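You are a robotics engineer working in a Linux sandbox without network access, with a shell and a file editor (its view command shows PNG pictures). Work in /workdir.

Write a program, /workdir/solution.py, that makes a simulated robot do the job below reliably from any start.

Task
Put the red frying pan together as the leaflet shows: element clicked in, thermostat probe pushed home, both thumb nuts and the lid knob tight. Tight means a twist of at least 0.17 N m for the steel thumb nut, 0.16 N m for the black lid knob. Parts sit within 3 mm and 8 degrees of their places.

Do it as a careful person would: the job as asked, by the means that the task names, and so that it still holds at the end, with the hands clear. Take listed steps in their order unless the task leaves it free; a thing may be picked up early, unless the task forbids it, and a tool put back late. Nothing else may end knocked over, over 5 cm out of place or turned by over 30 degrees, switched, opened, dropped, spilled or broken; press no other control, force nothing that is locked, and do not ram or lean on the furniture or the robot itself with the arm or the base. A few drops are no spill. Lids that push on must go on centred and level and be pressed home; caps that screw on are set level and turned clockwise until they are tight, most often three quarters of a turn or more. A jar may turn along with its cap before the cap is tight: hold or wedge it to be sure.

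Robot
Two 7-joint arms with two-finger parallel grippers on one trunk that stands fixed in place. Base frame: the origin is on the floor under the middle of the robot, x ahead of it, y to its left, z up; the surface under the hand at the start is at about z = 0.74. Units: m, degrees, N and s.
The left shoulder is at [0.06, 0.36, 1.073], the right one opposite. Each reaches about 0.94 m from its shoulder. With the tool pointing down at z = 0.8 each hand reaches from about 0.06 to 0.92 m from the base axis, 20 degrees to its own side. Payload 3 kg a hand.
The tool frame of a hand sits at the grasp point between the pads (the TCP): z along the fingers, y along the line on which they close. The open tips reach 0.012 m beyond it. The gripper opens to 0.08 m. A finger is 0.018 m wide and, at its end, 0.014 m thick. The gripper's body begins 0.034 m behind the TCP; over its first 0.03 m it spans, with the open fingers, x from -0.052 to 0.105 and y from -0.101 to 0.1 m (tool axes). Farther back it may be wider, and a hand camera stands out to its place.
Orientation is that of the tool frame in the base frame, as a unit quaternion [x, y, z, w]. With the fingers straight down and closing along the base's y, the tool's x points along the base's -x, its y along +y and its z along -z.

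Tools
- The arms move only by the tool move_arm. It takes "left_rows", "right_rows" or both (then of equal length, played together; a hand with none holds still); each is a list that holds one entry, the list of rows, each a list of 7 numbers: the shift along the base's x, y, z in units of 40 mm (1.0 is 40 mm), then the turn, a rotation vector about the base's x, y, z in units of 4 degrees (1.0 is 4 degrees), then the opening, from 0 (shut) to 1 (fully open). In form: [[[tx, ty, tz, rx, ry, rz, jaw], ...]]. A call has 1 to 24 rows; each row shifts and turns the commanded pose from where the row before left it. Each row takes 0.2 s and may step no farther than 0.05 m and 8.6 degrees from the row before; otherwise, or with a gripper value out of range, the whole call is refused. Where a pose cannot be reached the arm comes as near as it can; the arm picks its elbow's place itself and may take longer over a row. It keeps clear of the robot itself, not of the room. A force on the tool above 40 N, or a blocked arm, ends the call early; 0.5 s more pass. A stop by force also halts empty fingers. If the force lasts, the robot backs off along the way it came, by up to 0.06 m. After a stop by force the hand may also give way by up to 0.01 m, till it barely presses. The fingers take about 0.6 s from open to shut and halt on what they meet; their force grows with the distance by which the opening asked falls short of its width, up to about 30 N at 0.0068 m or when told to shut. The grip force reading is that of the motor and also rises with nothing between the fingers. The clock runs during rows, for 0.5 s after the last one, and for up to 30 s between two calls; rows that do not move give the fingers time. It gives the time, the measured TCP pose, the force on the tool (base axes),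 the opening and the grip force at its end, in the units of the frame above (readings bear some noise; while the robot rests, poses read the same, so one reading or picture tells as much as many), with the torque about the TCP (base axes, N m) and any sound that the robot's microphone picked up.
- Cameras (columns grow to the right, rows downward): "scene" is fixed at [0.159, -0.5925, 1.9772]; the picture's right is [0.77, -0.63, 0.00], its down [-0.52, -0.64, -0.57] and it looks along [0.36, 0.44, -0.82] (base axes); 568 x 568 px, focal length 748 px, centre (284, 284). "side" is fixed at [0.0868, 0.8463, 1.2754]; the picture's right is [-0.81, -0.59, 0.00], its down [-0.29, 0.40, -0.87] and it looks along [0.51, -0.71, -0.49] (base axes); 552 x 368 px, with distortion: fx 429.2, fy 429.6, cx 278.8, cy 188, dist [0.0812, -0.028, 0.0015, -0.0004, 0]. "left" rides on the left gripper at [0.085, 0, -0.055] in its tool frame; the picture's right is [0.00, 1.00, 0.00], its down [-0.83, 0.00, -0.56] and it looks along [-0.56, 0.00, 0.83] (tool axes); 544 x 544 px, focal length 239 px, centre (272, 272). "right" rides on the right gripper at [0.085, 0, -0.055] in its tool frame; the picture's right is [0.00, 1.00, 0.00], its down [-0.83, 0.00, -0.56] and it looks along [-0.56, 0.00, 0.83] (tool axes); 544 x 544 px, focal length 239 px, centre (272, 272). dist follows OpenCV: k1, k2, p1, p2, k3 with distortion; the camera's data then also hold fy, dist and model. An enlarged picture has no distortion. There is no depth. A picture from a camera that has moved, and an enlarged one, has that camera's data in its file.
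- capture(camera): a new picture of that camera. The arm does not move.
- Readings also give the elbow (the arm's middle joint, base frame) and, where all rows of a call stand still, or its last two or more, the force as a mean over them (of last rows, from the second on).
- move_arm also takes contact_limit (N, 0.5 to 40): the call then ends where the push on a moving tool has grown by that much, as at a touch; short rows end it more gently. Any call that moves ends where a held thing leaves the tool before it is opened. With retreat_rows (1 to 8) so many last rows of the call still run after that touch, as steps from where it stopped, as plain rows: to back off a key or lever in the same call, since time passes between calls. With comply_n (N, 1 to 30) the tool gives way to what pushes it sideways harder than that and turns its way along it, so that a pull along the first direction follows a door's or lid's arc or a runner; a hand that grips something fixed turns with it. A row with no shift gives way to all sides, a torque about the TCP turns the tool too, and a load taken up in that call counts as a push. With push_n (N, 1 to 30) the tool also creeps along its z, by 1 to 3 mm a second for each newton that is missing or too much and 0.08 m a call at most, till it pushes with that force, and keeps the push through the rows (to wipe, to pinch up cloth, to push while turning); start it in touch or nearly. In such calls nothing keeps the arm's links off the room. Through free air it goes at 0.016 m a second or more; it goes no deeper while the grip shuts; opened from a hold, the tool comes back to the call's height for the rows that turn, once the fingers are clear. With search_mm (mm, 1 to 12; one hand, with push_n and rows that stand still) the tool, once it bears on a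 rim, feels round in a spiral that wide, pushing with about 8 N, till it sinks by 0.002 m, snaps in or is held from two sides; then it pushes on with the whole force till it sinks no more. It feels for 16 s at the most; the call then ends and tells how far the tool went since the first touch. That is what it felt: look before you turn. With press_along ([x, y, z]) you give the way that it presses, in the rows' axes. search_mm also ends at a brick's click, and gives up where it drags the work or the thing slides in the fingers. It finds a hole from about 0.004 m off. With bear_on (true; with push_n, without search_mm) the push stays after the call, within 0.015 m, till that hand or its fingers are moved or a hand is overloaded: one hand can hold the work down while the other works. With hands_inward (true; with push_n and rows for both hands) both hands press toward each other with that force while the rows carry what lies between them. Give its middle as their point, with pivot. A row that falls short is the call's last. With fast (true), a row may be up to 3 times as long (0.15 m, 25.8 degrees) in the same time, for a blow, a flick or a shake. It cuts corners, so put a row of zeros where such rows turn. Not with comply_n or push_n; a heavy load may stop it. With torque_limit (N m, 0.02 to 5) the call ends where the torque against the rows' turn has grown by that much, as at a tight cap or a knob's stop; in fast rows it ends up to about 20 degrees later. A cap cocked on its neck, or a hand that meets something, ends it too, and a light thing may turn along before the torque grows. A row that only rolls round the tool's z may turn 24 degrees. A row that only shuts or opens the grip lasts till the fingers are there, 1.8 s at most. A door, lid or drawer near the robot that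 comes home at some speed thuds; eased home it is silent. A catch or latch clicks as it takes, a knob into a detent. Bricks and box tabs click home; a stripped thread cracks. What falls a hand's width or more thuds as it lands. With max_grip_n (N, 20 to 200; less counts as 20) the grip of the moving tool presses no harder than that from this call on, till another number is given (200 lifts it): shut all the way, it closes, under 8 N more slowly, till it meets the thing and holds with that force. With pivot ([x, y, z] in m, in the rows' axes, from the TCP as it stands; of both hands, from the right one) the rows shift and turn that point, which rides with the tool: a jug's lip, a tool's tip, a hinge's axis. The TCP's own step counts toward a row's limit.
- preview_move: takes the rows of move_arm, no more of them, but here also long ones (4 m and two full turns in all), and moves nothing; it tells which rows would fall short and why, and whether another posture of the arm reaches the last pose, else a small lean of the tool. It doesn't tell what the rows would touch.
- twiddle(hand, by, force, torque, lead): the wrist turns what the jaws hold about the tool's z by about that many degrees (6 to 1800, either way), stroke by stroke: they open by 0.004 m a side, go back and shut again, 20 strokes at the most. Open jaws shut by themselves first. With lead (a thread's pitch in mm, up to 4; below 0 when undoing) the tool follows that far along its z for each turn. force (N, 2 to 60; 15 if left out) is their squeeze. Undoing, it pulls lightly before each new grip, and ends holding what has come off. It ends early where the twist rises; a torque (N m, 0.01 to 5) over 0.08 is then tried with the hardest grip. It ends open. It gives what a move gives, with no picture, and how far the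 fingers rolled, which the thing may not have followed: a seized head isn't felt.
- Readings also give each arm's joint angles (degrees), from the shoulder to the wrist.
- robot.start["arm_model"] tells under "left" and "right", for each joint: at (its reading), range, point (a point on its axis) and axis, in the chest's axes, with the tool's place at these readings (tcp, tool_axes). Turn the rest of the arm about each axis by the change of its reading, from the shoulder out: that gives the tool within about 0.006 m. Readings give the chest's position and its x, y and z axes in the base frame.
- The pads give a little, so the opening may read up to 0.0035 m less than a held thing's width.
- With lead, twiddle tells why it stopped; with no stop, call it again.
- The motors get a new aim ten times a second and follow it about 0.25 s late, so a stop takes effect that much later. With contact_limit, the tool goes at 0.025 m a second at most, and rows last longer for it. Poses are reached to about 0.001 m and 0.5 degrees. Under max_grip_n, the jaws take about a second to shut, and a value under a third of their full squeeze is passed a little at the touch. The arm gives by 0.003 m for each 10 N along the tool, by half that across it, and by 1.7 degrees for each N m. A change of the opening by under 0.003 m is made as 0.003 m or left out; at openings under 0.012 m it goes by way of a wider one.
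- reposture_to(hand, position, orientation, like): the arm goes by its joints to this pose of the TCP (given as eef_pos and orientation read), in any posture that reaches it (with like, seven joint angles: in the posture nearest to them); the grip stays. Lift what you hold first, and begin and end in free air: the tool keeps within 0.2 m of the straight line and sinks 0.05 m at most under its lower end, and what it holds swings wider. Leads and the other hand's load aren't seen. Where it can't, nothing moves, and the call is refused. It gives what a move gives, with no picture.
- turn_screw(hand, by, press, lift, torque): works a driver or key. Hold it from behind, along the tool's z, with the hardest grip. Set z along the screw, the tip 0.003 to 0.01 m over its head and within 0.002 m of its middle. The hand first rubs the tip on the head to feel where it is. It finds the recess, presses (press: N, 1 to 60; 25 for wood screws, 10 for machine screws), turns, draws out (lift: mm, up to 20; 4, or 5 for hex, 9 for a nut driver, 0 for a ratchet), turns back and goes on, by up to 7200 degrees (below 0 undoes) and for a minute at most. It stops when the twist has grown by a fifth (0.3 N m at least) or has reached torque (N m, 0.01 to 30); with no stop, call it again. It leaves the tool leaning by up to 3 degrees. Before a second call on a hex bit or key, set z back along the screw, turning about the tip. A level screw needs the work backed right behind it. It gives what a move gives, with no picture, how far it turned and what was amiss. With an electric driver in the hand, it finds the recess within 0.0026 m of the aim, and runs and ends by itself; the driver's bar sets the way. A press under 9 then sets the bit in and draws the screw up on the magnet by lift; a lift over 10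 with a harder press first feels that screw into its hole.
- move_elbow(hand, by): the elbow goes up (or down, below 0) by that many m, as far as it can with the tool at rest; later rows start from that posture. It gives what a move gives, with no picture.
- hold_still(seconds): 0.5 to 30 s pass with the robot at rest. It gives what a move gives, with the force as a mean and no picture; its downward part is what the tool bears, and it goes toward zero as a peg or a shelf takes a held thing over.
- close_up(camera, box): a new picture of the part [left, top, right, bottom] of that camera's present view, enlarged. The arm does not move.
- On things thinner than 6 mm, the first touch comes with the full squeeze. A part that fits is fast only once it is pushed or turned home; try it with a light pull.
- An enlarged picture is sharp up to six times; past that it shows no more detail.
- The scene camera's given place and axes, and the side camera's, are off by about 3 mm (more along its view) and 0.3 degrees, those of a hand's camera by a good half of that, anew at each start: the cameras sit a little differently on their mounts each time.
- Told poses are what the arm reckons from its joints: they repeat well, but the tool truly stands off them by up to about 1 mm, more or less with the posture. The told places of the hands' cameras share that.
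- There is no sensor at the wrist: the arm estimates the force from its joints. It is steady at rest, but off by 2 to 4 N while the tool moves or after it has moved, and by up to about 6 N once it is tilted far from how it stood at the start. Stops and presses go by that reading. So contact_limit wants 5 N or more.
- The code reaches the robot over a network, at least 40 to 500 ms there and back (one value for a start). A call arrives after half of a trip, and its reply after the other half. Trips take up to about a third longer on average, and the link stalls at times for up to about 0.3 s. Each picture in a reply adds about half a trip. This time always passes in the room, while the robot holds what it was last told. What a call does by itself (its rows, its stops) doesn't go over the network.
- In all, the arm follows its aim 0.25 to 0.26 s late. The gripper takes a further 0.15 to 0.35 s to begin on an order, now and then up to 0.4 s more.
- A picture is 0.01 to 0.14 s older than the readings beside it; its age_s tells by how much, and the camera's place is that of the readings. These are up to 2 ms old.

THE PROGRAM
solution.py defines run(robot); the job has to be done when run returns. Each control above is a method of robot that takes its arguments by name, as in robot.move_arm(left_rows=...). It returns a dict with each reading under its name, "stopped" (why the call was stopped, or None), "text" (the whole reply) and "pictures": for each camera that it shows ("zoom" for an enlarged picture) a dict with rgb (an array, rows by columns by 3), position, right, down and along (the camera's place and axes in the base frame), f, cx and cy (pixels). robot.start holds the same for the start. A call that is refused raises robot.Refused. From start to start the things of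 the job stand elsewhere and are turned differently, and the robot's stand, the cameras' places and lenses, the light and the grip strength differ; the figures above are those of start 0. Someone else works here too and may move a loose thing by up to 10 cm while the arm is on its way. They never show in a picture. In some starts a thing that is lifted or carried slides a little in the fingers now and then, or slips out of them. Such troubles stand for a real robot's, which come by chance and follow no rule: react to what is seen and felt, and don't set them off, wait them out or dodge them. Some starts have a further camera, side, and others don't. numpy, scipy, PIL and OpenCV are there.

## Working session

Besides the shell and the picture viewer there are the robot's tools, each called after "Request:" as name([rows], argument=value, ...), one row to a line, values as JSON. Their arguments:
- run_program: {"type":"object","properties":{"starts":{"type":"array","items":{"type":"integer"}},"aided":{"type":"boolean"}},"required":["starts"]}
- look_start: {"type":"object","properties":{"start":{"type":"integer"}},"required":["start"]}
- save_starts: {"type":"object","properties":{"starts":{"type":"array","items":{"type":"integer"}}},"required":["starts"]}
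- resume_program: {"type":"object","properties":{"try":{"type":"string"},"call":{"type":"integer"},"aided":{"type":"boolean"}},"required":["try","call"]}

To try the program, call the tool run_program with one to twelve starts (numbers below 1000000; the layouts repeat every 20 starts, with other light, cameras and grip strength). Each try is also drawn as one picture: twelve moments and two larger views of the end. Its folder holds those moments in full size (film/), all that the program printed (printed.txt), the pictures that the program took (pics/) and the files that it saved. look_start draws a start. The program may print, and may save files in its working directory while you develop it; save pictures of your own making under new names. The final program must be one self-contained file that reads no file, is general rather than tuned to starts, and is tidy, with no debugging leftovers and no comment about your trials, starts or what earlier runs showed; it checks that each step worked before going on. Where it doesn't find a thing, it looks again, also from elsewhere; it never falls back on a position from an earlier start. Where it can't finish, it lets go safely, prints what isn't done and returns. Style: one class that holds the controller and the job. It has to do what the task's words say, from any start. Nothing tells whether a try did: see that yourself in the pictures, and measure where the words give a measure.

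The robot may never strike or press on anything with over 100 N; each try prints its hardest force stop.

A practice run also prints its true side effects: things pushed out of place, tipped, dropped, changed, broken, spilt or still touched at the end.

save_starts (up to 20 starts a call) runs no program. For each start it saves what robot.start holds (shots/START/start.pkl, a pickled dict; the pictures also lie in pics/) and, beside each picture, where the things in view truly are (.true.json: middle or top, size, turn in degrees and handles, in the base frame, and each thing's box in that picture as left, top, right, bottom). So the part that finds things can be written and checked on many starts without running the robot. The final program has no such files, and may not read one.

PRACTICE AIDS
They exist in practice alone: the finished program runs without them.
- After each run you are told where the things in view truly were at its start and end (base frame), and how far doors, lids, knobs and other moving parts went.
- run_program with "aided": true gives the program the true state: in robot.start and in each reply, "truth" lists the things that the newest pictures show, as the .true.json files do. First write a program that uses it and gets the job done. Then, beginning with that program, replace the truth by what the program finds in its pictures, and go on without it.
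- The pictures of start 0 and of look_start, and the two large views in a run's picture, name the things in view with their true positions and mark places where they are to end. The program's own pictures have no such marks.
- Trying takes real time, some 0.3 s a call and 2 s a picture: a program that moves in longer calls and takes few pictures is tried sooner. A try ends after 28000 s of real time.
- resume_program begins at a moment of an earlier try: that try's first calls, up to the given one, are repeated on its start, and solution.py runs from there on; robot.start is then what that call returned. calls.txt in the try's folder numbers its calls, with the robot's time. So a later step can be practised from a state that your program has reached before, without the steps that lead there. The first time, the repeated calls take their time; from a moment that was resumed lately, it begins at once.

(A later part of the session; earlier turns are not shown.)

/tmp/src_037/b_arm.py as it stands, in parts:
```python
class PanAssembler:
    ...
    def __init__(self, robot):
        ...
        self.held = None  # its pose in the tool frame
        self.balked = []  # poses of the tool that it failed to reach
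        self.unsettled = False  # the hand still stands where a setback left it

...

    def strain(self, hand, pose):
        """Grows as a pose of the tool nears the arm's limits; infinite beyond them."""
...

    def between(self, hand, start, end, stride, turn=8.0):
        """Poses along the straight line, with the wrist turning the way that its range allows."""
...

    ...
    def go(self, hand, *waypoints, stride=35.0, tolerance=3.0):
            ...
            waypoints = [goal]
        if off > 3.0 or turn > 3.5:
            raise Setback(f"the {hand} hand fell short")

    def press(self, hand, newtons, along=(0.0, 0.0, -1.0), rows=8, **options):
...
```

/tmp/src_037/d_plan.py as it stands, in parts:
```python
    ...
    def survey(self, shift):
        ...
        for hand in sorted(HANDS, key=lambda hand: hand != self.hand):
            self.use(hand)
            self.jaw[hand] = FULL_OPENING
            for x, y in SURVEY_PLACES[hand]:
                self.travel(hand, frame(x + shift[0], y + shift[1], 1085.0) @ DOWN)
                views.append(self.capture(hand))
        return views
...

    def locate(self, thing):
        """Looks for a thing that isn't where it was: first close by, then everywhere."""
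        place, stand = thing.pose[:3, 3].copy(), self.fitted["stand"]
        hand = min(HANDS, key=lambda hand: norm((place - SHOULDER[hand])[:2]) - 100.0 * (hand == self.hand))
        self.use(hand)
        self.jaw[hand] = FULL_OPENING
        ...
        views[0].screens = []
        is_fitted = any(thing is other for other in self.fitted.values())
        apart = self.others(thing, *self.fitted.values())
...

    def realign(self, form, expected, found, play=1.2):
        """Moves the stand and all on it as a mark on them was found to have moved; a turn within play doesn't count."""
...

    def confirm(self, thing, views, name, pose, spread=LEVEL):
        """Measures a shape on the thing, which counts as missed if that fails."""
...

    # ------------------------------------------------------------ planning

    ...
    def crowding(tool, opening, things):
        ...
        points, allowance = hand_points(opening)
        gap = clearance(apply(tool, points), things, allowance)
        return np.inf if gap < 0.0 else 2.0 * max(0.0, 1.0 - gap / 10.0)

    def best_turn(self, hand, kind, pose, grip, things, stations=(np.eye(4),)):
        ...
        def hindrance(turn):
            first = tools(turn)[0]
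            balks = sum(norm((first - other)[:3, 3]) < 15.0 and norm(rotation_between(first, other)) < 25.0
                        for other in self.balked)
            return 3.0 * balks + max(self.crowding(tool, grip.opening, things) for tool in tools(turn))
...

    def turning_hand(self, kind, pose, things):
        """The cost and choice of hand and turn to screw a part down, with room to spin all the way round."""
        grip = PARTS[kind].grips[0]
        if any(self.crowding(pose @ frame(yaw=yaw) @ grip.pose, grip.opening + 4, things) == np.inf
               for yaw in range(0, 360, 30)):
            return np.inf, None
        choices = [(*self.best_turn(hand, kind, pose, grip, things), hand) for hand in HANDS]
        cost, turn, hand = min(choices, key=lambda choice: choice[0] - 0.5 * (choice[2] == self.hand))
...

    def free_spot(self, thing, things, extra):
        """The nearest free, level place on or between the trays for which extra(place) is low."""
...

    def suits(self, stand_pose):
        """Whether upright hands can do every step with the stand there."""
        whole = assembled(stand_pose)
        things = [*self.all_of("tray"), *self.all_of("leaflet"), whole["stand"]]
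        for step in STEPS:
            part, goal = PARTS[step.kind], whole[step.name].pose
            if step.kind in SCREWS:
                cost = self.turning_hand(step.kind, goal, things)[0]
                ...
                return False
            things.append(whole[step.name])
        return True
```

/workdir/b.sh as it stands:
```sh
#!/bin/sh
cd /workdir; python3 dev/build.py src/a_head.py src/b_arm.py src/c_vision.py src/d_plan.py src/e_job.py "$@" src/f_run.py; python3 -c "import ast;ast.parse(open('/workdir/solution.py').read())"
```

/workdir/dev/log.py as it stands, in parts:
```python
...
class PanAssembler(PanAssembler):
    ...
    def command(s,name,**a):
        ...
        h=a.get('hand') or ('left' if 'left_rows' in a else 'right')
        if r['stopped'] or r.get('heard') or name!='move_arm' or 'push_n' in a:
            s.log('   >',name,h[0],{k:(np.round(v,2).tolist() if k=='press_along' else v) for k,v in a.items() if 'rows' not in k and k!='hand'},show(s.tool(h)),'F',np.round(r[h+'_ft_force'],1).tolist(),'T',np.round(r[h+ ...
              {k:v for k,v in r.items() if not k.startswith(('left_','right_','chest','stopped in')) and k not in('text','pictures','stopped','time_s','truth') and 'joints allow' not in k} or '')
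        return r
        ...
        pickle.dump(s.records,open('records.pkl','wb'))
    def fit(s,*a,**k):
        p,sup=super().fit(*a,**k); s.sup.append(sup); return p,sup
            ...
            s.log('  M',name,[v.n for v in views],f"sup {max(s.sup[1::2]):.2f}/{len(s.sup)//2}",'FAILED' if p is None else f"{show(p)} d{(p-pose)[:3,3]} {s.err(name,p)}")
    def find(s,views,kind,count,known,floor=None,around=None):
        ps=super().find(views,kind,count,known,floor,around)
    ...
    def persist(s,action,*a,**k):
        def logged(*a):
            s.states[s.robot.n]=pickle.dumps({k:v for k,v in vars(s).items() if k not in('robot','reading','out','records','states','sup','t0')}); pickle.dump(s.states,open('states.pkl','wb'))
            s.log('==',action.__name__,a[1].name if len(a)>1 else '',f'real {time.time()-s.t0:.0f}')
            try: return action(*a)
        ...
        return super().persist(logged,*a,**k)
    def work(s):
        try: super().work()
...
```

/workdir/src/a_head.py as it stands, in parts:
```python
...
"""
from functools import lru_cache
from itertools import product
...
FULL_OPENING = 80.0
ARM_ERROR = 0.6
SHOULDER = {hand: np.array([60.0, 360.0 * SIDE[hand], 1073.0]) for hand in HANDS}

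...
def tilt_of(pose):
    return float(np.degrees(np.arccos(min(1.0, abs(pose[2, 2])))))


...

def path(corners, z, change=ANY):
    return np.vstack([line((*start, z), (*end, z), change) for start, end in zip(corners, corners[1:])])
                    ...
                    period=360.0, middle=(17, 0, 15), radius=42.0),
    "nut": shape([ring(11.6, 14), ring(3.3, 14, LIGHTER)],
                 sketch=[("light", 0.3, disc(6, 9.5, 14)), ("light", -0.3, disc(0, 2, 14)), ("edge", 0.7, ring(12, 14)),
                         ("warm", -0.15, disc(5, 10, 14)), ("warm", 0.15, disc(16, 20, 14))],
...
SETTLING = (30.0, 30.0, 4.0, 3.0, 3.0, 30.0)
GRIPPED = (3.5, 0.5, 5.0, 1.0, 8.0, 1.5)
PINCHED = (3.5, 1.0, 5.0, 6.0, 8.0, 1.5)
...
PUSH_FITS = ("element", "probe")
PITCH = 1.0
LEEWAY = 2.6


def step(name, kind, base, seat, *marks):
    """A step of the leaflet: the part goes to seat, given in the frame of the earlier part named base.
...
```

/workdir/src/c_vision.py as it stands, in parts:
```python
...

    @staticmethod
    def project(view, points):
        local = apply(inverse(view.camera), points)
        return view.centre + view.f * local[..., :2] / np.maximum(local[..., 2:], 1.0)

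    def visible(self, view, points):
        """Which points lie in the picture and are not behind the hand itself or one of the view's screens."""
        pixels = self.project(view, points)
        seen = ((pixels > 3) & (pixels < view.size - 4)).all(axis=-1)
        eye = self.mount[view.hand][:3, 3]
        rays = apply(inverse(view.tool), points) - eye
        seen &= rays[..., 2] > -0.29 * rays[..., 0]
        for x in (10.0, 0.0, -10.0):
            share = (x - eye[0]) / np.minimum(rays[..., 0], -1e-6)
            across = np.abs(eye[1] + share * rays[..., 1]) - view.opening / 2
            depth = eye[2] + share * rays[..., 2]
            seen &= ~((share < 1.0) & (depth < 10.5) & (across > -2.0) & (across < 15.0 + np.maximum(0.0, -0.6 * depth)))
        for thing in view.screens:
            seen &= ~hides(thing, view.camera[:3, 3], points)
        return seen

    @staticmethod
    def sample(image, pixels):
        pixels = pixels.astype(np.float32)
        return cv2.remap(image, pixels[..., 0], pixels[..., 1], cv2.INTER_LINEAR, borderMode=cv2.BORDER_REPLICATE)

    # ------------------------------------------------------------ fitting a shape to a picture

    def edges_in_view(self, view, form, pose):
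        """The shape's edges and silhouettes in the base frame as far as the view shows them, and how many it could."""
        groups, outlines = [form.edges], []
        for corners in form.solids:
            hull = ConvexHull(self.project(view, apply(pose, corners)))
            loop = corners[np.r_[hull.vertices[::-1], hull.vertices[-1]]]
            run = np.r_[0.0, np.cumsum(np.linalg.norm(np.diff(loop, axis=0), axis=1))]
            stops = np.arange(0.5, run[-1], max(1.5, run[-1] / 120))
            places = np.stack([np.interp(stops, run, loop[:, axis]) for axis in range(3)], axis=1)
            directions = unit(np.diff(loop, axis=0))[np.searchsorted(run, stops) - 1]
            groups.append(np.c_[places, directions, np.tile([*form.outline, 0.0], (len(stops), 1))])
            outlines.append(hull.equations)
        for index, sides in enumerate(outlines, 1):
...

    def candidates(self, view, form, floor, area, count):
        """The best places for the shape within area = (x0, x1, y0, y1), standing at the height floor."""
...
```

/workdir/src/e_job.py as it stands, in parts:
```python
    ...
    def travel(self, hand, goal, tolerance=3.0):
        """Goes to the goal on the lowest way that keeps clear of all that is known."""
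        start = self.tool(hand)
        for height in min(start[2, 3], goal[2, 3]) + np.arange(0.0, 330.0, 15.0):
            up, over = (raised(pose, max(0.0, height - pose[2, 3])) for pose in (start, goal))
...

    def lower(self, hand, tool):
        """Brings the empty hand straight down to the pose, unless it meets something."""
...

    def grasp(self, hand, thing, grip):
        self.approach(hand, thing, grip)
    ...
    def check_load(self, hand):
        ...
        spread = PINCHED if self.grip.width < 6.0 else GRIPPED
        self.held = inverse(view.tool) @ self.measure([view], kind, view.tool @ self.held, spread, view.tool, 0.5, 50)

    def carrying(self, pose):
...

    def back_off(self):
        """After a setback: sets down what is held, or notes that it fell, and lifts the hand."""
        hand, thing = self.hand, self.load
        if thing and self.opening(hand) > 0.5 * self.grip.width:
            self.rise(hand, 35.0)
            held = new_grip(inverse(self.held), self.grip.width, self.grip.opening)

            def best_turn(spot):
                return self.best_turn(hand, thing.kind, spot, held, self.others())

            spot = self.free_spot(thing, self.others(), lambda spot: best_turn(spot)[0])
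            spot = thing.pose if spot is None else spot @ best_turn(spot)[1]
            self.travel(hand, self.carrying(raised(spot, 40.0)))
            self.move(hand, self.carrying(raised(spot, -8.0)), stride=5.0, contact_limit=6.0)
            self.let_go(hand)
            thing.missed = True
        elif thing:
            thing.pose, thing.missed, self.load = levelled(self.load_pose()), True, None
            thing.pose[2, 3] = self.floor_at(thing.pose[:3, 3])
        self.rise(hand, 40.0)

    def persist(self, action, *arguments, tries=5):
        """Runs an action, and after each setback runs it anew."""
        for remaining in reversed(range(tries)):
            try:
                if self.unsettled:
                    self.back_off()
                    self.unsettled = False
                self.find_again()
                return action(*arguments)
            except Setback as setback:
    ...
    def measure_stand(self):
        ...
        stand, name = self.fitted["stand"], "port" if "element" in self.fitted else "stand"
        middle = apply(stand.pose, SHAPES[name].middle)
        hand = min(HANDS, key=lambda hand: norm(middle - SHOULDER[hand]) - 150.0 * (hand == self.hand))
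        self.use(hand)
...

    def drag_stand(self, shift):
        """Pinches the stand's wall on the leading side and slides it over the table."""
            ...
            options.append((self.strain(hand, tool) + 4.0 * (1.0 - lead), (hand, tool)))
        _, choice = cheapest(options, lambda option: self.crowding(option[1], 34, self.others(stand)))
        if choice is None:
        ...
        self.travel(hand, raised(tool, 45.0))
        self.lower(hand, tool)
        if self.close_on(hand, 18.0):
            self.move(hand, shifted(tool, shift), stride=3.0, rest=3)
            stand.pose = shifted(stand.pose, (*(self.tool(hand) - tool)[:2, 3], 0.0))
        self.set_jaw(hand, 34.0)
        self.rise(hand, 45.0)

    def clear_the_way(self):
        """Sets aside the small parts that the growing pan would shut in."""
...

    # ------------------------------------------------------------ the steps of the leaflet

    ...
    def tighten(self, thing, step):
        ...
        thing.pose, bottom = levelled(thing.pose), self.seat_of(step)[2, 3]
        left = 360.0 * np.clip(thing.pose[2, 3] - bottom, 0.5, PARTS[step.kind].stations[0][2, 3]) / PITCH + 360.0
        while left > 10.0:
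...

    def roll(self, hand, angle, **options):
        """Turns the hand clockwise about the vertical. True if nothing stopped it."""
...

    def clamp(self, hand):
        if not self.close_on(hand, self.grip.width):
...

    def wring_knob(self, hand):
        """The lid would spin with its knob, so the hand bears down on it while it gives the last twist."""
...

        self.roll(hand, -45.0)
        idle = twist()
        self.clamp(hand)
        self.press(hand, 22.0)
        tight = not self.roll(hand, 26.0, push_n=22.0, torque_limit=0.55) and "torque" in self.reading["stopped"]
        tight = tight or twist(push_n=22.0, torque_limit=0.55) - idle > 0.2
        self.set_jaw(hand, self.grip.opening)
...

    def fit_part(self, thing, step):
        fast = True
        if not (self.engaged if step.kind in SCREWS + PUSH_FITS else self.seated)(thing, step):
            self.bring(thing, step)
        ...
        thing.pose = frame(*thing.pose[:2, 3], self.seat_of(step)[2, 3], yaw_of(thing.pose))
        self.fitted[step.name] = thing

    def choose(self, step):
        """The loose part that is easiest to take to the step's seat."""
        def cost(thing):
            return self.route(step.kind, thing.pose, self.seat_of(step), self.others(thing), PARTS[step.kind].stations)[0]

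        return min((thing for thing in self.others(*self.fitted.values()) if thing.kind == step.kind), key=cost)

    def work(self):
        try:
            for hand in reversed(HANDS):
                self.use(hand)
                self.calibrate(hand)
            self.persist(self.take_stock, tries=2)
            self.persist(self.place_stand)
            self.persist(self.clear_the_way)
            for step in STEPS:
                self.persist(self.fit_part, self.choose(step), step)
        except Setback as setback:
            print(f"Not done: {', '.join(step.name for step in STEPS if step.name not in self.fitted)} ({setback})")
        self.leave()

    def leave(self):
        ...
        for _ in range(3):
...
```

```bash
cd /workdir; python3 - <<'E'
def sub(s,a,b,new):
    i=s.index(a); j=s.index(b,i); return s[:i]+new+s[j:]
def rep(s,a,b):
    assert s.count(a)==1,(a,s.count(a)); return s.replace(a,b)
# ---------------- head
p='src/a_head.py'; s=open(p).read()
s=rep(s,"from functools import lru_cache","from contextlib import suppress\nfrom functools import lru_cache")
s=rep(s,"ARM_ERROR = 0.6\n","UPPER_ARM, FOREARM = 327.0, 393.0\nARM_ERROR = 0.6\n")
s=rep(s,"    return float(np.degrees(np.arccos(min(1.0, abs(pose[2, 2])))))\n","""    return float(np.degrees(np.arccos(np.clip(pose[2, 2], -1.0, 1.0))))


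def corner_angle(first, second, opposite):
    \"\"\"The angle between two sides of a triangle.\"\"\"
    return float(np.degrees(np.arccos(np.clip((first ** 2 + second ** 2 - opposite ** 2) / (2 * first * second), -1, 1))))
""")
s=rep(s,"GRIPPED = (","TILTED = (30.0, 30.0, 15.0, 25.0, 25.0, 30.0)\nGRIPPED = (")
s=rep(s,'''    "nut": shape([ring(11.6, 14), ring(3.3, 14, LIGHTER)],
                 sketch=[''','''    "nut": shape([ring(11.6, 14), ring(3.3, 14, LIGHTER)],
                 sketch=[''')
s=rep(s,"PITCH = 1.0\n","PITCH = 1.0\nTIGHT = 0.17\nSTROKE = 120.0\nSWEEP = [frame(yaw=-angle) for angle in np.linspace(0.0, STROKE, 5)]\n")
s=rep(s,"LEEWAY = 2.6\n","LEEWAY = 2.6\nLONGEST_DRAG = 45.0\n")
s=rep(s,"def path(corners, z, change=ANY):",'''def attitudes(form):
    """Turns that cover the ways in which a thing may come to lie; only small things end on their side or back."""
    for tilt in np.arange(0.0, 181.0 if form.radius < 46.0 else 51.0, 15.0 if form.radius < 46.0 else 10.0):
        for way in np.linspace(0.0, 360.0, 1 + int(24 * np.sin(np.radians(tilt))), endpoint=False):
            for yaw in np.arange(0.0, form.period or 1.0, 18.0):
                yield frame(yaw=way) @ turned([tilt, 0.0, 0.0]) @ frame(yaw=yaw - way)


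def path(corners, z, change=ANY):''')
open(p,'w').write(s)
# ---------------- arm
p='src/b_arm.py'; s=open(p).read()
s=rep(s,"        self.balked = []  # poses of the tool that it failed to reach\n","""        self.balked = []  # hands and poses of the tool that they failed to reach
        self.planned_for = None  # the stand's pose when room was last made around it
        self.dragged = np.zeros(3)  # how far the hands have drawn the stand
""")
s=sub(s,"    def strain(self","    def between(self",'''    @staticmethod
    def wrist_place(hand, pose):
        """Where the wrist is, seen from the shoulder."""
        axis = pose[:3, 2]
        head = pose[:3, 3] - 207.0 * axis - SHOULDER[hand]
        return head - 88.0 * unit(head - (head @ axis) * axis)

    def posture(self, hand, pose):
        """The joint angles, roughly, for a pose of the tool with the elbow up and the arm untwisted."""
        wrist = self.wrist_place(hand, pose)
        upper = np.degrees(np.arctan2(norm(wrist[:2]), wrist[2])) - corner_angle(UPPER_ARM, norm(wrist), FOREARM) - 14.6
        elbow = 206.7 - corner_angle(UPPER_ARM, FOREARM, norm(wrist))
        bend = 180.0 - upper - elbow - np.degrees(np.arcsin(pose[:2, 2] @ unit(wrist[:2])))
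        return [-SIDE[hand] * self.bearing(hand, pose), float(upper), 0.0, elbow, 0.0, float(bend),
                SIDE[hand] * self.wrist_turn(hand, pose) - 45.0]

    def strain(self, hand, pose):
        """Grows as a pose of the tool nears the arm's limits, or leans with the wrist straight; infinite beyond them."""
        wrist, turn = self.wrist_place(hand, pose), abs(self.wrist_turn(hand, pose))
        spare = min(708.0 - norm(wrist), np.hypot(norm(wrist[:2]), max(0.0, wrist[2])) - 195.0)
        if spare < 0.0 or turn > 156.0:
            return np.inf
        straight = max(0.0, 1.0 - self.posture(hand, pose)[5] / 18.0) * (0.3 + tilt_of(pose @ DOWN) / 6.0)
        return max(0.0, 1.0 - spare / 40.0) + 0.7 * (turn / 130.0) ** 4 + max(0.0, turn / 10.0 - 13.5) ** 2 + straight

    def untwist(self, hand):
        """Lifts the hand by its joints into the plain posture."""
        goal = raised(self.tool(hand), max(40.0, 1020.0 - self.tool(hand)[2, 3]))
        self.command("reposture_to", hand=hand, position=(goal[:3, 3] / 1000.0).tolist(),
                     orientation=Rotation.from_matrix(goal[:3, :3]).as_quat().tolist(), like=self.posture(hand, goal))

    def twisted(self, hand):
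        joints = self.reading[f"{hand}_joint angles"]
        return abs(joints[2]) > 85.0 or abs(joints[4]) > 110.0

''')
s=rep(s,'''        if off > 3.0 or turn > 3.5:
''','''        if off > 3.0 or turn > 3.5:
            self.balked.append((hand, goal))
''')
open(p,'w').write(s)
# ---------------- vision
p='src/c_vision.py'; s=open(p).read()
s=s[:s.index("    def candidates(self")]+'''    @staticmethod
    def correlate(maps, samples, grid, half):
        """The mean of a plan view under the samples for every shift of them; for edges, how well they line up."""
        cells = np.clip(np.round(samples[:, :2] / grid).astype(int) + half, 0, 2 * half)
        factors, score = [1.0], 0.0
        if len(maps) == 2:
            doubled = 2 * np.arctan2(samples[:, 4], samples[:, 3])
            factors = [np.cos(doubled), np.sin(doubled)]
        for flat, factor in zip(maps, factors):
            kernel = np.zeros((2 * half + 1, 2 * half + 1), np.float32)
            np.add.at(kernel, (cells[:, 1], cells[:, 0]), factor / len(samples))
            score = score + cv2.filter2D(flat, -1, kernel, borderType=cv2.BORDER_CONSTANT)
        return score[half:-half, half:-half]

    def candidates(self, view, form, floor, area, count):
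        """The best places for the shape within area = (x0, x1, y0, y1), standing at the height floor."""
        grid = form.grid
        half = int((form.radius + norm(form.middle[:2]) + 10.0) / grid) + 1
        xs, ys = (np.arange(low - half * grid, high + half * grid, grid) for low, high in (area[:2], area[2:]))
        channels = self.channels(view)
        layers = [(self.plan_view(view, channels[channel], channel, xs, ys, floor + samples[0, 2]), weight, samples)
                  for channel, weight, samples in form.sketch]
        best, best_yaw, found = -9.0, 0.0, []
        for yaw in form.yaws:
            turn = frame(yaw=yaw)
            score = sum(weight * self.correlate(maps, moved(samples, turn) if len(maps) == 2 else apply(turn, samples[:, :3]),
                                                grid, half) for maps, weight, samples in layers)
            best_yaw, best = np.where(score > best, yaw, best_yaw), np.maximum(best, score)
        for _ in range(count):
            row, column = np.unravel_index(best.argmax(), best.shape)
            found.append((float(best[row, column]), frame(xs[column + half], ys[row + half], floor, best_yaw[row, column])))
            cv2.circle(best, (int(column), int(row)), int(0.9 * form.radius / grid), -9.0, -1)
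        return found

    def tumbled_candidates(self, view, form, centre, reach):
        """For each attitude, the best pose of the shape with its middle within reach of centre and as high."""
        grid, eye = form.grid, view.camera[:3, 3]
        half = int((1.2 * form.radius + 10.0) / grid)
        offsets = grid * np.arange(-half - int(reach / grid), half + int(reach / grid) + 1)
        maps = self.plan_view(view, view.tone, "edge", centre[0] + offsets, centre[1] + offsets, centre[2])
        for attitude in attitudes(form):
            pose = frame(*centre) @ attitude @ frame(*-form.middle)
            edges, total = self.edges_in_view(view, form, pose)
            if len(edges) > 0.4 * total:
                tails, heads = (eye + (points - eye) * (centre[2] - eye[2]) / (points[:, 2:] - eye[2])
                                for points in (edges[:, :3], edges[:, :3] + edges[:, 3:6]))
                score = self.correlate(maps, np.c_[tails - centre, heads - tails], grid, half)
                row, column = np.unravel_index(score.argmax(), score.shape)
                yield float(score[row, column]), shifted(pose, (offsets[column + half], offsets[row + half], 0.0))
'''
open(p,'w').write(s)
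# ---------------- plan
p='src/d_plan.py'; s=open(p).read()
s=sub(s,"    def locate(self","    def realign(self",'''    def on_stand(self, place):
        return norm((place - self.fitted["stand"].pose[:3, 3])[:2]) < 165.0

    def find_tumbled(self, views, thing):
        """The pose of a thing that lies in any attitude near its last place, or None."""
        form, (x, y, _) = SHAPES[thing.kind], apply(thing.pose, SHAPES[thing.kind].middle)
        tops = [other.pose[2, 3] + HEIGHT[other.kind] for other in self.others(thing) if other.kind != "leaflet"
                and norm(other.pose[:2, 3] - (x, y)) < SPAN[other.kind] + form.radius]
        heights = TABLE + form.middle[2] + np.arange(5.0, max([TABLE, *tops]) - TABLE + 25.0, 800.0 / form.radius)
        twins = [apply(other.pose, form.middle) for other in self.others(thing) if other.kind == thing.kind]
        for view in views:
            found = [entry for z in heights for entry in self.tumbled_candidates(view, form, np.array([x, y, z]), 70.0)
                     if all(norm((apply(entry[1], form.middle) - twin)[:2]) > 0.5 * form.radius for twin in twins)]
            fits = [self.fit([view], form, pose, 6.0, TILTED) for _, pose in sorted(found, key=lambda entry: -entry[0])[:60]]
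            fits = [self.best_fit(views, thing.kind, pose, TILTED, trials=4)
                    for pose, _ in sorted(fits, key=lambda entry: -entry[1])[:8]]
            pose, support = max(fits, key=lambda entry: entry[1], default=(None, 0.0))
            if support > form.least:
                return pose
        return None

    def sightings(self, thing):
        """Poses at which a thing that isn't where it was may be, from a look close by and then everywhere."""
        kind, place, stand = thing.kind, apply(thing.pose, SHAPES[thing.kind].middle), self.fitted["stand"]
        hand = min(HANDS, key=lambda hand: norm((place - SHOULDER[hand])[:2]) - 100.0 * (hand == self.hand))
        is_fitted = any(thing is other for other in self.fitted.values())
        apart = self.others(thing, *self.fitted.values())
        searches = [(thing.pose[2, 3], apart)] if is_fitted else [(None, self.others(thing))]
        if not is_fitted and self.on_stand(place):
            inside = self.fitted.get("pan", self.fitted.get("dish", stand)).pose[2, 3] + 4.0
            twins = [other for other in self.others(thing) if other.kind == kind]
            searches += [(max(inside, stand.pose[2, 3] + 30.0), apart + twins), (thing.pose[2, 3], apart + twins)]
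        self.use(hand)
        self.jaw[hand] = FULL_OPENING
        first = self.look_at(hand, place, 150.0, 0.0, thing)
        first.screens = []
        for floor, known in searches:
            yield from self.find([first], kind, 1, known, floor, place)
        if not is_fitted:
            radius = SHAPES[kind].radius + 60.0
            views = [self.look_at(hand, place, radius, 0.0, thing)]
            views.append(self.look_at(hand, place, radius, 0.0, thing, [views[0].camera[:3, 3]]))
            for view in views:
                view.screens = []
            yield self.find_tumbled(views, thing)
        for shift in SURVEY_SHIFTS[:2]:
            views = self.survey(shift)
            for floor, known in searches:
                yield from self.find(views, kind, 1, known, floor)

    def locate(self, thing):
        """The pose of a thing that isn't where it was, borne out by a close look from two sides."""
        for pose in self.sightings(thing):
            if pose is not None:
                seen = new_thing(thing.kind, pose)
                with suppress(Setback):
                    views = self.look_twice(self.nearest_hand(pose[:3, 3]), thing.kind, pose, 0.0, thing)
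                    return self.confirm(seen, views, thing.kind, pose, SETTLING if self.on_stand(pose[:3, 3]) else LEVEL)
        raise Setback(f"the {thing.kind} is nowhere to be seen")

    def find_again(self):
        """Brings the things that were missed up to date. The parts on the stand move with it."""
        if any(thing.missed for thing in self.fitted.values()):
            guide = self.fitted.get("lid") or self.fitted.get("pan") or self.fitted["stand"]
            self.realign(SHAPES[guide.kind], guide.pose, self.locate(guide), play=1.2 if guide.kind == "stand" else 180.0)
            for thing in self.fitted.values():
                thing.missed = False
        for thing in self.things:
            if thing.missed:
                thing.pose, thing.missed = self.locate(thing), False

    def nearest_hand(self, place):
        """Takes up the work with the hand that has the place in easy reach."""
        self.use(min(HANDS, key=lambda hand: norm((place - SHOULDER[hand])[:2]) - 120.0 * (hand == self.hand)))
        return self.hand

''')
s=rep(s,'''        hand = min(HANDS, key=lambda hand: norm((place - SHOULDER[hand])[:2]) - 100.0 * (hand == self.hand))
        is_fitted''','''        is_fitted''')
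s=rep(s,'''        self.use(hand)
        self.jaw[hand] = FULL_OPENING
        first =''','''        hand = self.nearest_hand(place)
        self.jaw[hand] = FULL_OPENING
        first =''')
s=sub(s,"    def confirm(self","    # ------------------------------------------------------------ planning",'''    def confirm(self, thing, views, name, expected, spread=LEVEL):
        """Measures a shape on the thing, which counts as missed if that fails. A whole part may turn out to be tilted."""
        pose, support = self.best_fit(views, name, levelled(expected) if spread is LEVEL else expected, spread)
        if support < 0.8 and name == thing.kind and name in PARTS:
            tilted, more = self.best_fit(views, name, expected, TILTED)
            if more > support + 0.1:
                pose, support = tilted, more
        thing.missed = support < SHAPES[name].least
        if thing.missed:
            raise Setback(f"the pictures don't show the {name} where it was expected")
        return pose

''')
s=rep(s,'''        gap = clearance(apply(tool, points), things, allowance)
''','''        points = apply(tool, points)
        gap = min(clearance(points, things, allowance), (points[:, 2] - allowance).min() - TABLE + 1.5)
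''')
s=rep(s,'''            balks = sum(norm((first - other)[:3, 3]) < 15.0 and norm(rotation_between(first, other)) < 25.0
                        for other in self.balked)''','''            balks = sum(hand == balker and norm((first - other)[:2, 3]) < 15.0 and norm(rotation_between(first, other)) < 12.0
                        for balker, other in self.balked)''')
s=sub(s,"    def turning_hand(self","    def free_spot(self",'''    def turning_hand(self, kind, pose, things):
        """The cost and choice of hand and turn to screw a part down, with room for the wrist's strokes."""
        choices = [(*self.best_turn(hand, kind, pose, PARTS[kind].grips[0], things, SWEEP), hand) for hand in HANDS]
        cost, turn, hand = min(choices, key=lambda choice: choice[0] - 0.5 * (choice[2] == self.hand))
        return cost, None if turn is None else (hand, turn)

''')
s=s[:s.index("    def suits(self")]+'''    def hardship(self, stand_pose):
        """What the hardest step would cost with the stand there, or a little farther out."""
        whole, worst = assembled(shifted(stand_pose, (5.0, 0.0, 0.0))), 0.0
        things = [*self.all_of("tray"), *self.all_of("leaflet"), whole["stand"]]
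        for step in STEPS:
            part, goal = PARTS[step.kind], whole[step.name].pose
            if step.kind in SCREWS:
                cost = self.turning_hand(step.kind, goal, things)[0]
            else:
                cost = cheapest([(grip.cost, (hand, grip)) for hand in HANDS for grip in part.grips],
                                lambda way: self.best_turn(way[0], step.kind, goal, way[1], things, part.stations)[0])[0]
            if step.kind == "lid":
                cost += sum(10.0 for lid in self.all_of("lid") if clearance(apply(lid.pose, footprint("lid")), things[3:]) < 3.0)
            worst = max(worst, cost)
            if worst == np.inf:
                break
            things.append(whole[step.name])
        return worst
'''
s=rep(s,'''        things = [*self.all_of("tray"), *self.all_of("leaflet"), whole["stand"]]
''','''        fixed, built = [*self.all_of("tray"), *self.all_of("leaflet")], [whole["stand"]]
''')
s=rep(s,"            part, goal = PARTS[step.kind], whole[step.name].pose\n","            part, goal, things = PARTS[step.kind], whole[step.name].pose, fixed + built\n")
s=rep(s,"things[3:]) < 3.0)","built) < 3.0)")
s=rep(s,"            things.append(whole[step.name])","            built.append(whole[step.name])")
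open(p,'w').write(s)
# ---------------- job
p='src/e_job.py'; s=open(p).read()
s=rep(s,'''        start = self.tool(hand)
        for height''','''        if self.twisted(hand) and not self.load:
            self.rise(hand, max(0.0, 1040.0 - self.tool(hand)[2, 3]))
            with suppress(Setback):
                self.untwist(hand)
        start = self.tool(hand)
        for height''')
s=sub(s,"    def lower(self","    def grasp(self",'''    def lower(self, hand, tool, above):
        """Brings the empty hand from the pose above down to the pose tool, unless it meets something."""
        self.go(hand, above, tolerance=0.5)
        self.move(hand, tool, stride=5.0, contact_limit=8.0)
        if norm((self.tool(hand) - tool)[:3, 3]) > 2.5:
            self.balked.append((hand, tool))
            raise Setback(f"the {hand} hand met something on its way down")

    def approach(self, hand, thing, grip):
        """Measures the thing from two sides and brings the open fingers around it."""
        kind, form = thing.kind, SHAPES[thing.kind]
        self.use(hand)
        self.grip, self.jaw[hand] = grip, grip.opening
        above = raised(grip.pose, HEIGHT[kind] - grip.pose[2, 3] + FINGERTIP + 20.0)
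        last_eye = (thing.pose @ above @ CAMERA_MOUNT)[:3, 3]
        views = [self.look_at(hand, apply(thing.pose, form.middle), form.radius, yaw_of(thing.pose @ above), thing, [last_eye])]
        first = self.confirm(thing, views, kind, thing.pose)
        flipped, support = self.fit(views, form, first @ frame(yaw=180.0), 1.5, LEVEL)
        if form.period == 360.0 and support > self.fit(views, form, first, 1.5, LEVEL)[1]:
            thing.pose = flipped
            raise Setback(f"the {kind} lies the other way round")
        self.travel(hand, first @ above)
        views.append(self.look(hand, apply(first, form.middle), form.radius, thing))
        thing.pose = self.confirm(thing, views, kind, first)
        self.lower(hand, thing.pose @ grip.pose, thing.pose @ above)

''')
s=rep(s,'''        self.held = inverse(view.tool) @ self.measure([view], kind, view.tool @ self.held, spread, view.tool, 0.5, 50)
''','''        pose, support = self.best_fit([view], kind, view.tool @ self.held, spread, view.tool, 50)
        if support < 0.5:
            raise Setback(f"the {kind} has shifted in the fingers")
        self.held = inverse(view.tool) @ pose
''')
s=sub(s,"    def back_off(self","    def persist(self",'''    def back_off(self):
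        """After a setback: lifts the hand and sets down what it holds, or notes that it fell."""
        hand, thing = self.hand, self.load
        self.play(hand, self.still(hand, 5))
        if thing and self.opening(hand) < 0.5 * self.grip.width:
            x, y, _ = self.load_pose()[:3, 3]
            thing.pose = frame(x, y, self.floor_at((x, y, 0.0)), yaw_of(self.load_pose()))
            thing.missed, self.load = True, None
        try:
            self.rise(hand, np.clip(1100.0 - self.tool(hand)[2, 3], 0.0, 40.0))
        except Setback:
            self.untwist(hand)
        if self.load:
            held = new_grip(inverse(self.held), self.grip.width, self.grip.opening)

            def best_turn(spot):
                return self.best_turn(hand, thing.kind, spot, held, self.others())

            spot = self.free_spot(thing, self.others(), lambda spot: best_turn(spot)[0])
            spot = thing.pose if spot is None else spot @ best_turn(spot)[1]
            self.travel(hand, self.carrying(raised(spot, 40.0)))
            self.set_down(hand)

    def set_down(self, hand):
        """Lowers the load where it is until it bears, and lets it go."""
        self.move(hand, raised(self.tool(hand), TABLE - 8.0 - self.load_pose()[2, 3]), stride=5.0, contact_limit=6.0)
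        self.load.missed = True
        self.let_go(hand)

''')
s=rep(s,"tries=5):","tries=8):")
s=sub(s,"        middle = apply(stand.pose, SHAPES[name].middle)\n        hand = min","    def drag_stand(self",'''        views = self.look_twice(self.nearest_hand(apply(stand.pose, SHAPES[name].middle)), name, stand.pose, 0.0, stand)
        self.realign(SHAPES[name], stand.pose, self.confirm(stand, views, name, stand.pose), play=0.0)

    def place_stand(self):
        """Draws the stand a little way if a step would be out of reach or too near the leaflet."""
        stand = self.fitted["stand"]
        for _ in range(3):
            self.measure_stand()
            if "pan" in self.fitted:
                return
            trays = self.all_of("tray")

            def cost(shift):
                pose = shifted(stand.pose, shift)
                if shift.any() and min(clearance(apply(pose, footprint("stand")), self.others(*self.fitted.values(), *trays)),
                                       clearance(apply(pose, ring(80.0, 0.0)[:, :3]), trays)) < 3.0:
                    return np.inf
                return max(0.0, self.hardship(pose) - 3.0)

            shifts = [np.array([x, y, 0.0]) for x, y in product(np.arange(-42.0, 43.0, 6.0), repeat=2)]
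            _, shift = cheapest([(0.02 * norm(shift) + 0.7 * shift.any(), shift) for shift in shifts
                                 if norm(self.dragged + shift) < LONGEST_DRAG], cost)
            if shift is None or not shift.any():
                return
            self.drag_stand(shift)

''')
s=rep(s,"self.crowding(option[1], 34, self.others(stand)))","self.crowding(option[1], 34, self.others(stand)))")
s=rep(s,'''        self.lower(hand, tool)
        if self.close_on(hand, 18.0):
            self.move(hand, shifted(tool, shift), stride=3.0, rest=3)
            stand.pose = shifted(stand.pose, (*(self.tool(hand) - tool)[:2, 3], 0.0))
''','''        self.lower(hand, tool, raised(tool, 45.0))
        if self.close_on(hand, 18.0):
            self.move(hand, shifted(tool, shift), stride=3.0, rest=3)
            shift = (self.tool(hand) - tool)[:3, 3] * (1.0, 1.0, 0.0)
            self.dragged += shift
            self.realign(SHAPES["stand"], stand.pose, shifted(stand.pose, shift))
''')
s=sub(s,"    def clear_the_way(self","    # ------------------------------------------------------------ the steps of the leaflet",'''    def loose(self, kind):
        return [thing for thing in self.others(*self.fitted.values()) if thing.kind == kind]

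    def clear_the_way(self):
        """Sets aside the small parts that the growing pan would shut in."""
        whole = list(assembled(self.fitted["stand"].pose).values())
        for index, step in reversed(list(enumerate(STEPS))):
            if step.kind in (later.kind for later in STEPS[index + 1:]) or SPAN[step.kind] > 60.0:
                continue
            gone = {earlier.kind for earlier in STEPS[:index]} - {step.kind}
            for thing in self.loose(step.kind):
                then = whole[:index + 1] + [other for other in self.others(thing, *self.fitted.values())
                                            if other.kind not in gone]
                if min(grip.cost + self.best_turn(hand, step.kind, thing.pose, grip, then)[0]
                       for hand in HANDS for grip in PARTS[step.kind].grips) > 4.0:
                    self.set_aside(thing, step, then)

    def make_room(self):
        """Sees to it that all can be done where the stand is, at first and whenever it has been moved."""
        stand = self.fitted["stand"]
        if self.planned_for is None or norm((stand.pose - self.planned_for)[:2, 3]) > 15.0:
            self.place_stand()
            self.clear_the_way()
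            self.planned_for = stand.pose.copy()

''')
s=rep(s,'''        self.use(hand)
        for _ in range(3):
            self.aim(''','''        self.use(hand)
        if self.on_stand(thing.pose[:3, 3]) and thing.pose[2, 3] > TABLE + 10.0:
            self.fetch(thing, route)
        for _ in range(3):
            self.aim(''')
s=sub(s,"        left = 360.0 * np.clip(thing.pose","    def roll(self",'''        thread = np.clip(thing.pose[2, 3] - bottom, 0.5, PARTS[step.kind].stations[0][2, 3]) + 1.5
        resisted = 0
        for _ in range(int(360.0 * thread / PITCH / STROKE)):
            rolled, stopped = self.twiddle(hand, TIGHT)
            resisted = resisted + 1 if stopped else 0
            thing.pose[2, 3] = max(bottom, thing.pose[2, 3] - PITCH * rolled / 360.0)
            self.go(hand, thing.pose @ self.grip.pose, stride=5.0, tolerance=0.8)
            if resisted == 2:
                break
        if step.kind == "knob":
            tight = self.wring_knob(hand)
        else:
            tight = resisted == 2
            self.twiddle(hand, 3.0 * TIGHT)
        self.rise(hand, 30.0)
        return tight

    def twiddle(self, hand, torque):
        """Turns what lies between the jaws by a stroke. Gives the angle and whether the twist reached torque."""
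        reply = self.command("twiddle", hand=hand, by=STROKE, force=60.0, lead=PITCH, torque=torque)
        self.set_jaw(hand, self.grip.opening)
        if reply["stopped"] and "torque" not in reply["stopped"]:
            raise Setback(f"the turning was {reply['stopped']}")
        return reply["fingers rolled"], bool(reply["stopped"])

''')
s=sub(s,"    def clamp(self","    def wring_knob(self","")
s=rep(s,'''        self.roll(hand, -45.0)
        idle = twist()
        self.clamp(hand)
''','''        idle = twist()
        if not self.close_on(hand, self.grip.width):
            self.set_jaw(hand, self.grip.opening)
            return False
''')
s=s.replace("torque_limit=0.55","torque_limit=0.45")
s=rep(s,'''    def fit_part(self, thing, step):
        fast = True
''','''    def fit_part(self, step):
        self.make_room()
        thing, fast = self.choose(step), True
''')
s=rep(s,"        self.fitted[step.name] = thing\n","        self.fitted[step.name], self.sounds = thing, []\n")
s=s[:s.index("    def choose(self")]+'''    def choose(self, step):
        """The loose part that is on its way into the step's seat, or else the one that is easiest to take there."""
        def cost(thing):
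            if self.engaged(thing, step):
                return -1.0
            return self.route(step.kind, thing.pose, self.seat_of(step), self.others(thing), PARTS[step.kind].stations)[0]

        return min(self.loose(step.kind), key=cost)

    def calibrate_hands(self):
        """Calibrates both hand cameras, against another background if the first won't do."""
        for hand in reversed(HANDS):
            self.use(hand)
            for x, y in SURVEY_PLACES[hand]:
                if self.calibrate(hand):
                    break
                self.travel(hand, frame(x, y, 1085.0) @ DOWN)

    def work(self):
        try:
            self.persist(self.calibrate_hands, tries=2)
            self.persist(self.take_stock, tries=2)
            for step in STEPS:
                self.persist(self.fit_part, step)
        except Setback as setback:
            print(f"Not done: {', '.join(step.name for step in STEPS if step.name not in self.fitted)} ({setback})")
        self.leave()

    def leave(self):
        """Lets go of what is still held and takes the hand away."""
        for attempt in range(4):
            with suppress(Setback):
                if self.load and attempt > 1:
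                    self.set_down(self.hand)
                if self.unsettled:
                    self.back_off()
                return self.travel(self.hand, PARKING[self.hand])
            self.unsettled = True
'''
open(p,'w').write(s)
E
grep -n "tilt_of" src/*.py | cut -c1-170
```

```text
src/a_head.py:73:def tilt_of(pose):
src/b_arm.py:75:        straight = max(0.0, 1.0 - self.posture(hand, pose)[5] / 18.0) * (0.3 + tilt_of(pose @ DOWN) / 6.0)
src/e_job.py:394:                and abs(turn) < 7.0 and tilt_of(thing.pose) < 7.0)
```

```bash
cd /workdir; python3 - <<'E'
def sub(s,a,b,new):
    i=s.index(a); j=s.index(b,i); return s[:i]+new+s[j:]
def rep(s,a,b):
    assert s.count(a)==1,(a,s.count(a)); return s.replace(a,b)
p='src/d_plan.py'; s=open(p).read()
s=rep(s,'''        is_fitted = any(thing is other for other in self.fitted.values())
        apart = self.others(thing, *self.fitted.values())
''','''        is_fitted, apart = any(thing is other for other in self.fitted.values()), self.others(thing, *self.fitted.values())
''')
s=rep(s,"            yield self.find_tumbled(views, thing)\n","            yield from self.find_tumbled(views, thing)\n")
s=rep(s,'''"""The pose of a thing that lies in any attitude near its last place, or None."""''','''"""Poses at which the views show the thing, in any attitude, near its last place."""''')
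s=rep(s,'''            if support > form.least:
                return pose
        return None
''','''            if support > form.least:
                yield pose
''')
s=sub(s,"        for pose in self.sightings(thing):\n","        raise Setback(f\"the {thing.kind} is nowhere",'''        for pose in self.sightings(thing):
            if any(thing is other for other in self.fitted.values()):
                return pose
            with suppress(Setback):
                views = self.look_twice(self.nearest_hand(pose[:3, 3]), thing.kind, pose, 0.0, thing)
                return self.confirm(thing, views, thing.kind, pose, SETTLING if self.on_stand(pose[:3, 3]) else LEVEL)
''')
s=rep(s,'''"""The pose of a thing that isn't where it was, borne out by a close look from two sides."""''','''"""The pose of a thing that isn't where it was; that of a loose part is borne out by a close look."""''')
open(p,'w').write(s)
p='dev/log.py'; s=open(p).read()
s=sub(s,"    def fit(s,","    def find(s,",'''    def best_fit(s,views,name,pose,spread,anchor=None,trials=20):
        p,sup=super().best_fit(views,name,pose,spread,anchor,trials)
        if trials>4:
            s.keep('measure',views,name=name,pose=pose,a=[spread,anchor],k={},result=p,sup=sup,held=s.held,load=s.load and s.load.kind)
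            s.log('  M' if spread is not TILTED else '  MT',name,[v.n for v in views],f"sup {sup:.2f} {show(p)} d{(p-pose)[:3,3]} {s.err(name,p)}")
        return p,sup
    def find_tumbled(s,views,thing):
        s.keep('tumbled',views,kind=thing.kind,state=pickle.dumps((s.things,thing))); t=time.time()
        for p in super().find_tumbled(views,thing):
            s.log('  tumbled',show(p),s.err(thing.kind,p),round(time.time()-t)); yield p
        s.log('  tumbled none',round(time.time()-t))
    def go(s,hand,*w,**k):
        try: super().go(hand,*w,**k)
        except Setback as e:
            s.log('  GO FAILED',show(w[-1]),'at',show(s.tool(hand)),s.reading[hand+'_joint angles'],[v for k,v in s.reading.items() if 'reach' in k]); raise
        j=s.reading[hand+'_joint angles']
        if abs(j[2])>60 or abs(j[4])>75: s.log('  twisted',hand,show(s.tool(hand)),np.round(j),np.round(s.posture(hand,s.tool(hand))))
''')
s=rep(s,"a[1].name if len(a)>1 else ''","a[0].name if a else ''")
s=rep(s,"def work(s):","""def restore(s,blob):
        import base64,zlib
        vars(s).update({k:v for k,v in pickle.loads(zlib.decompress(base64.b64decode(blob))).items() if k not in('balked',)})
        s.calibrate_hands=s.take_stock=lambda:None; s.calibrate_hands.__name__='skip'
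        global STEPS
        todo=s.fit_part; s.fit_part=lambda step: step.name in s.fitted or todo(step); s.fit_part.__name__='fit_part'
    def work(s):
        if 'BLOB' in globals(): s.restore(BLOB)""")
s=s.replace("('robot','reading','out','records','states','sup','t0')","('robot','reading','out','records','states','sup','t0','calibrate_hands','take_stock','fit_part')")
s=s.replace("""if r['stopped'] or r.get('heard') or name!='move_arm' or 'push_n' in a:""","""if r['stopped'] or r.get('heard') or name not in('move_arm','twiddle') or 'push_n' in a or a.get('torque',0)>.3:""")
s=s.replace("not k.startswith(('left_','right_','chest','stopped in'))","not k.startswith(('left_','right_','chest','stopped in','stops so','the hardest','strokes'))")
open(p,'w').write(s)
E
cat > r.sh <<'E'
#!/bin/sh
# usage: r.sh RUN N [extra] : build with the controller state of that moment
cd /workdir; python3 - "$1" "$2" <<'P'
import sys,pickle,base64,zlib
S=pickle.load(open(f'runs/{sys.argv[1]}/states.pkl','rb')); n=max(k for k in S if k<=int(sys.argv[2])); print('state at',n,'of',sorted(S))
open('dev/blob.py','w').write('BLOB=%r\n'%base64.b64encode(zlib.compress(S[n])))
P
shift; shift; ./b.sh dev/blob.py dev/log.py "$@"
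E
chmod +x r.sh; cat dev/t_plan.py; cat > dev/e2.py <<'E'

class PanAssembler(PanAssembler):
    def work(s):
        s.restore(BLOB); s.drag_stand(np.array([-40.,0,0])); s.measure_stand(); s.drag_stand(np.array([-35.,0,0])); s.measure_stand(); s.leave()
E
./r.sh 037_start53 23 dev/e2.py
```

```text
from full import *
class P(PanAssembler):
    def measure_stand(s): pass
    def use(s,h): s.hand=h
    def drag_stand(s,shift): print('  DRAG',shift); st=s.fitted['stand']; st.pose=shifted(st.pose,shift)
    def fetch(s,thing,route):
        thing.pose=thing.pose@route.take; s.hand=route.hand; s.load=thing; s.held=inverse(route.grip.pose); t=thing.pose@route.grip.pose
        s.txt=f"{thing.kind}:{route.hand[0]}"+(f" lean{tilt_of(route.grip.pose):.0f}" if thing.kind not in('dish','pan') and tilt_of(route.grip.pose)>1 else '')+(' high' if thing.kind=='nut' and route.grip.pose[2,3]>20 else '')+f" c{s.crowding(t,route.grip.opening,s.others()):.1f}"
    def aim(s,*a): pass
    def touch_down(s,h,goal,l): s.goal=goal; return 0
    def load_pose(s): return s.goal
    def click_in(s,*a): pass
    def push_home(s,h,step): s.goal=s.seat_of(step)
    def let_go(s,h):
        far=norm((s.goal-s.fitted['stand'].pose)[:2,3])
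        print(s.txt+(f' ASIDE{s.goal[:2,3]}' if s.goal[2,3]<750 else ''),end=' | '); s.load.pose=s.goal; s.load=None
    def tighten(s,thing,step):
        c,ch=s.turning_hand(step.kind,thing.pose,s.others(thing)); print('turn',ch and ch[0][0],end=' | ')
        if ch: s.hand=ch[0]
    def inspect(s,thing,step): thing.pose=s.seat_of(step); return True
for n in eval(sys.argv[1]):
    s=P(SimpleNamespace(start={f'{h}_grip_width':.08 for h in HANDS})); s.things=true_things(20+n); s.fitted['stand']=s.all_of('stand')[0]
    print('L',n); t0=time.time()
    try:
        s.place_stand(); print('  suits',s.suits(s.fitted['stand'].pose),end=' '); s.clear_the_way()
        for st in STEPS: s.fit_part(s.choose(st),st)
    except Setback as e: print('FAIL',e)
    print(round(time.time()-t0))
state at 23 of [5, 18, 23, 50, 61, 88, 113, 140, 164, 216, 275, 300, 359, 360, 361, 362, 363]
```

Request:
resume_program(try="037_start53", call=23, aided=true)

```text
start 53: the program crashed; ended at 141 s after 26 calls; force stops 0; side effects: none; picture: runs/042_start53/film.png
truly, at the start (base frame, m): frying pan stand middle [0.506, 0.147, 0.783], turned 83.0 degrees; reflector dish middle [0.377, 0.505, 0.752], turned -97.0 degrees; red pan middle [0.543, 0.429, 0.772], turned -97.0 degrees; side handle middle [0.421, -0.124, 0.755], turned -90.0 degrees; side handle middle [0.343, -0.124, 0.755], turned -90.0 degrees; round glass lid middle [0.54, -0.248, 0.77], turned -90.0 degrees; grey thermostat probe middle [0.391, -0.272, 0.761], turned -161.0 degrees; heating element middle [0.37, 0.371, 0.755], turned -97.0 degrees; steel thumb nut middle [0.583, -0.054, 0.747], turned -124.0 degrees; steel thumb nut middle [0.518, -0.026, 0.747], turned 72.0 degrees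; black lid knob middle [0.322, -0.357, 0.755], turned -31.0 degrees; white enamel tray middle [0.468, 0.438, 0.746], turned -97.0 degrees; frying pan leaflet middle [0.796, 0.141, 0.873], turned -93.0 degrees; cream enamel tray middle [0.465, -0.21, 0.746], turned -90.0 degrees
truly, at the end (base frame, m): frying pan stand middle [0.542, 0.146, 0.783], turned 83.0 degrees; reflector dish middle [0.377, 0.505, 0.752], turned -97.0 degrees; red pan middle [0.543, 0.429, 0.772], turned -97.0 degrees; side handle middle [0.421, -0.124, 0.755], turned -90.0 degrees; side handle middle [0.343, -0.124, 0.755], turned -90.0 degrees; round glass lid middle [0.54, -0.248, 0.77], turned -90.0 degrees; grey thermostat probe middle [0.391, -0.272, 0.761], turned -161.0 degrees; heating element middle [0.37, 0.371, 0.755], turned -97.0 degrees; steel thumb nut middle [0.583, -0.054, 0.747], turned -124.0 degrees; steel thumb nut middle [0.518, -0.026, 0.747], turned 72.0 degrees; black lid knob middle [0.322, -0.357, 0.755], turned -31.0 degrees; white enamel tray middle [0.468, 0.438, 0.746], turned -97.0 degrees; frying pan leaflet middle [0.796, 0.141, 0.873], turned -93.0 degrees
Traceback (most recent call last):
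  File "solution.py", line 1816, in run
    PanAssembler(robot).work()
    ~~~~~~~~~~~~~~~~~~~~~~~~^^
  File "solution.py", line 1812, in work
    s.restore(BLOB); s.drag_stand(np.array([-40.,0,0])); s.measure_stand(); s.drag_stand(np.array([-35.,0,0])); s.measure_stand(); s.leave()
                                                                                                                ~~~~~~~~~~~~~~~^^
  File "solution.py", line 1411, in measure_stand
    self.realign(SHAPES[name], stand.pose, self.confirm(stand, views, name, stand.pose), play=0.0)
                                           ~~~~~~~~~~~~^^^^^^^^^^^^^^^^^^^^^^^^^^^^^^^^
  File "solution.py", line 1154, in confirm
    raise Setback(f"the pictures don't show the {name} where it was expected")
<run_path>.Setback: the pictures don't show the stand where it was expected
```

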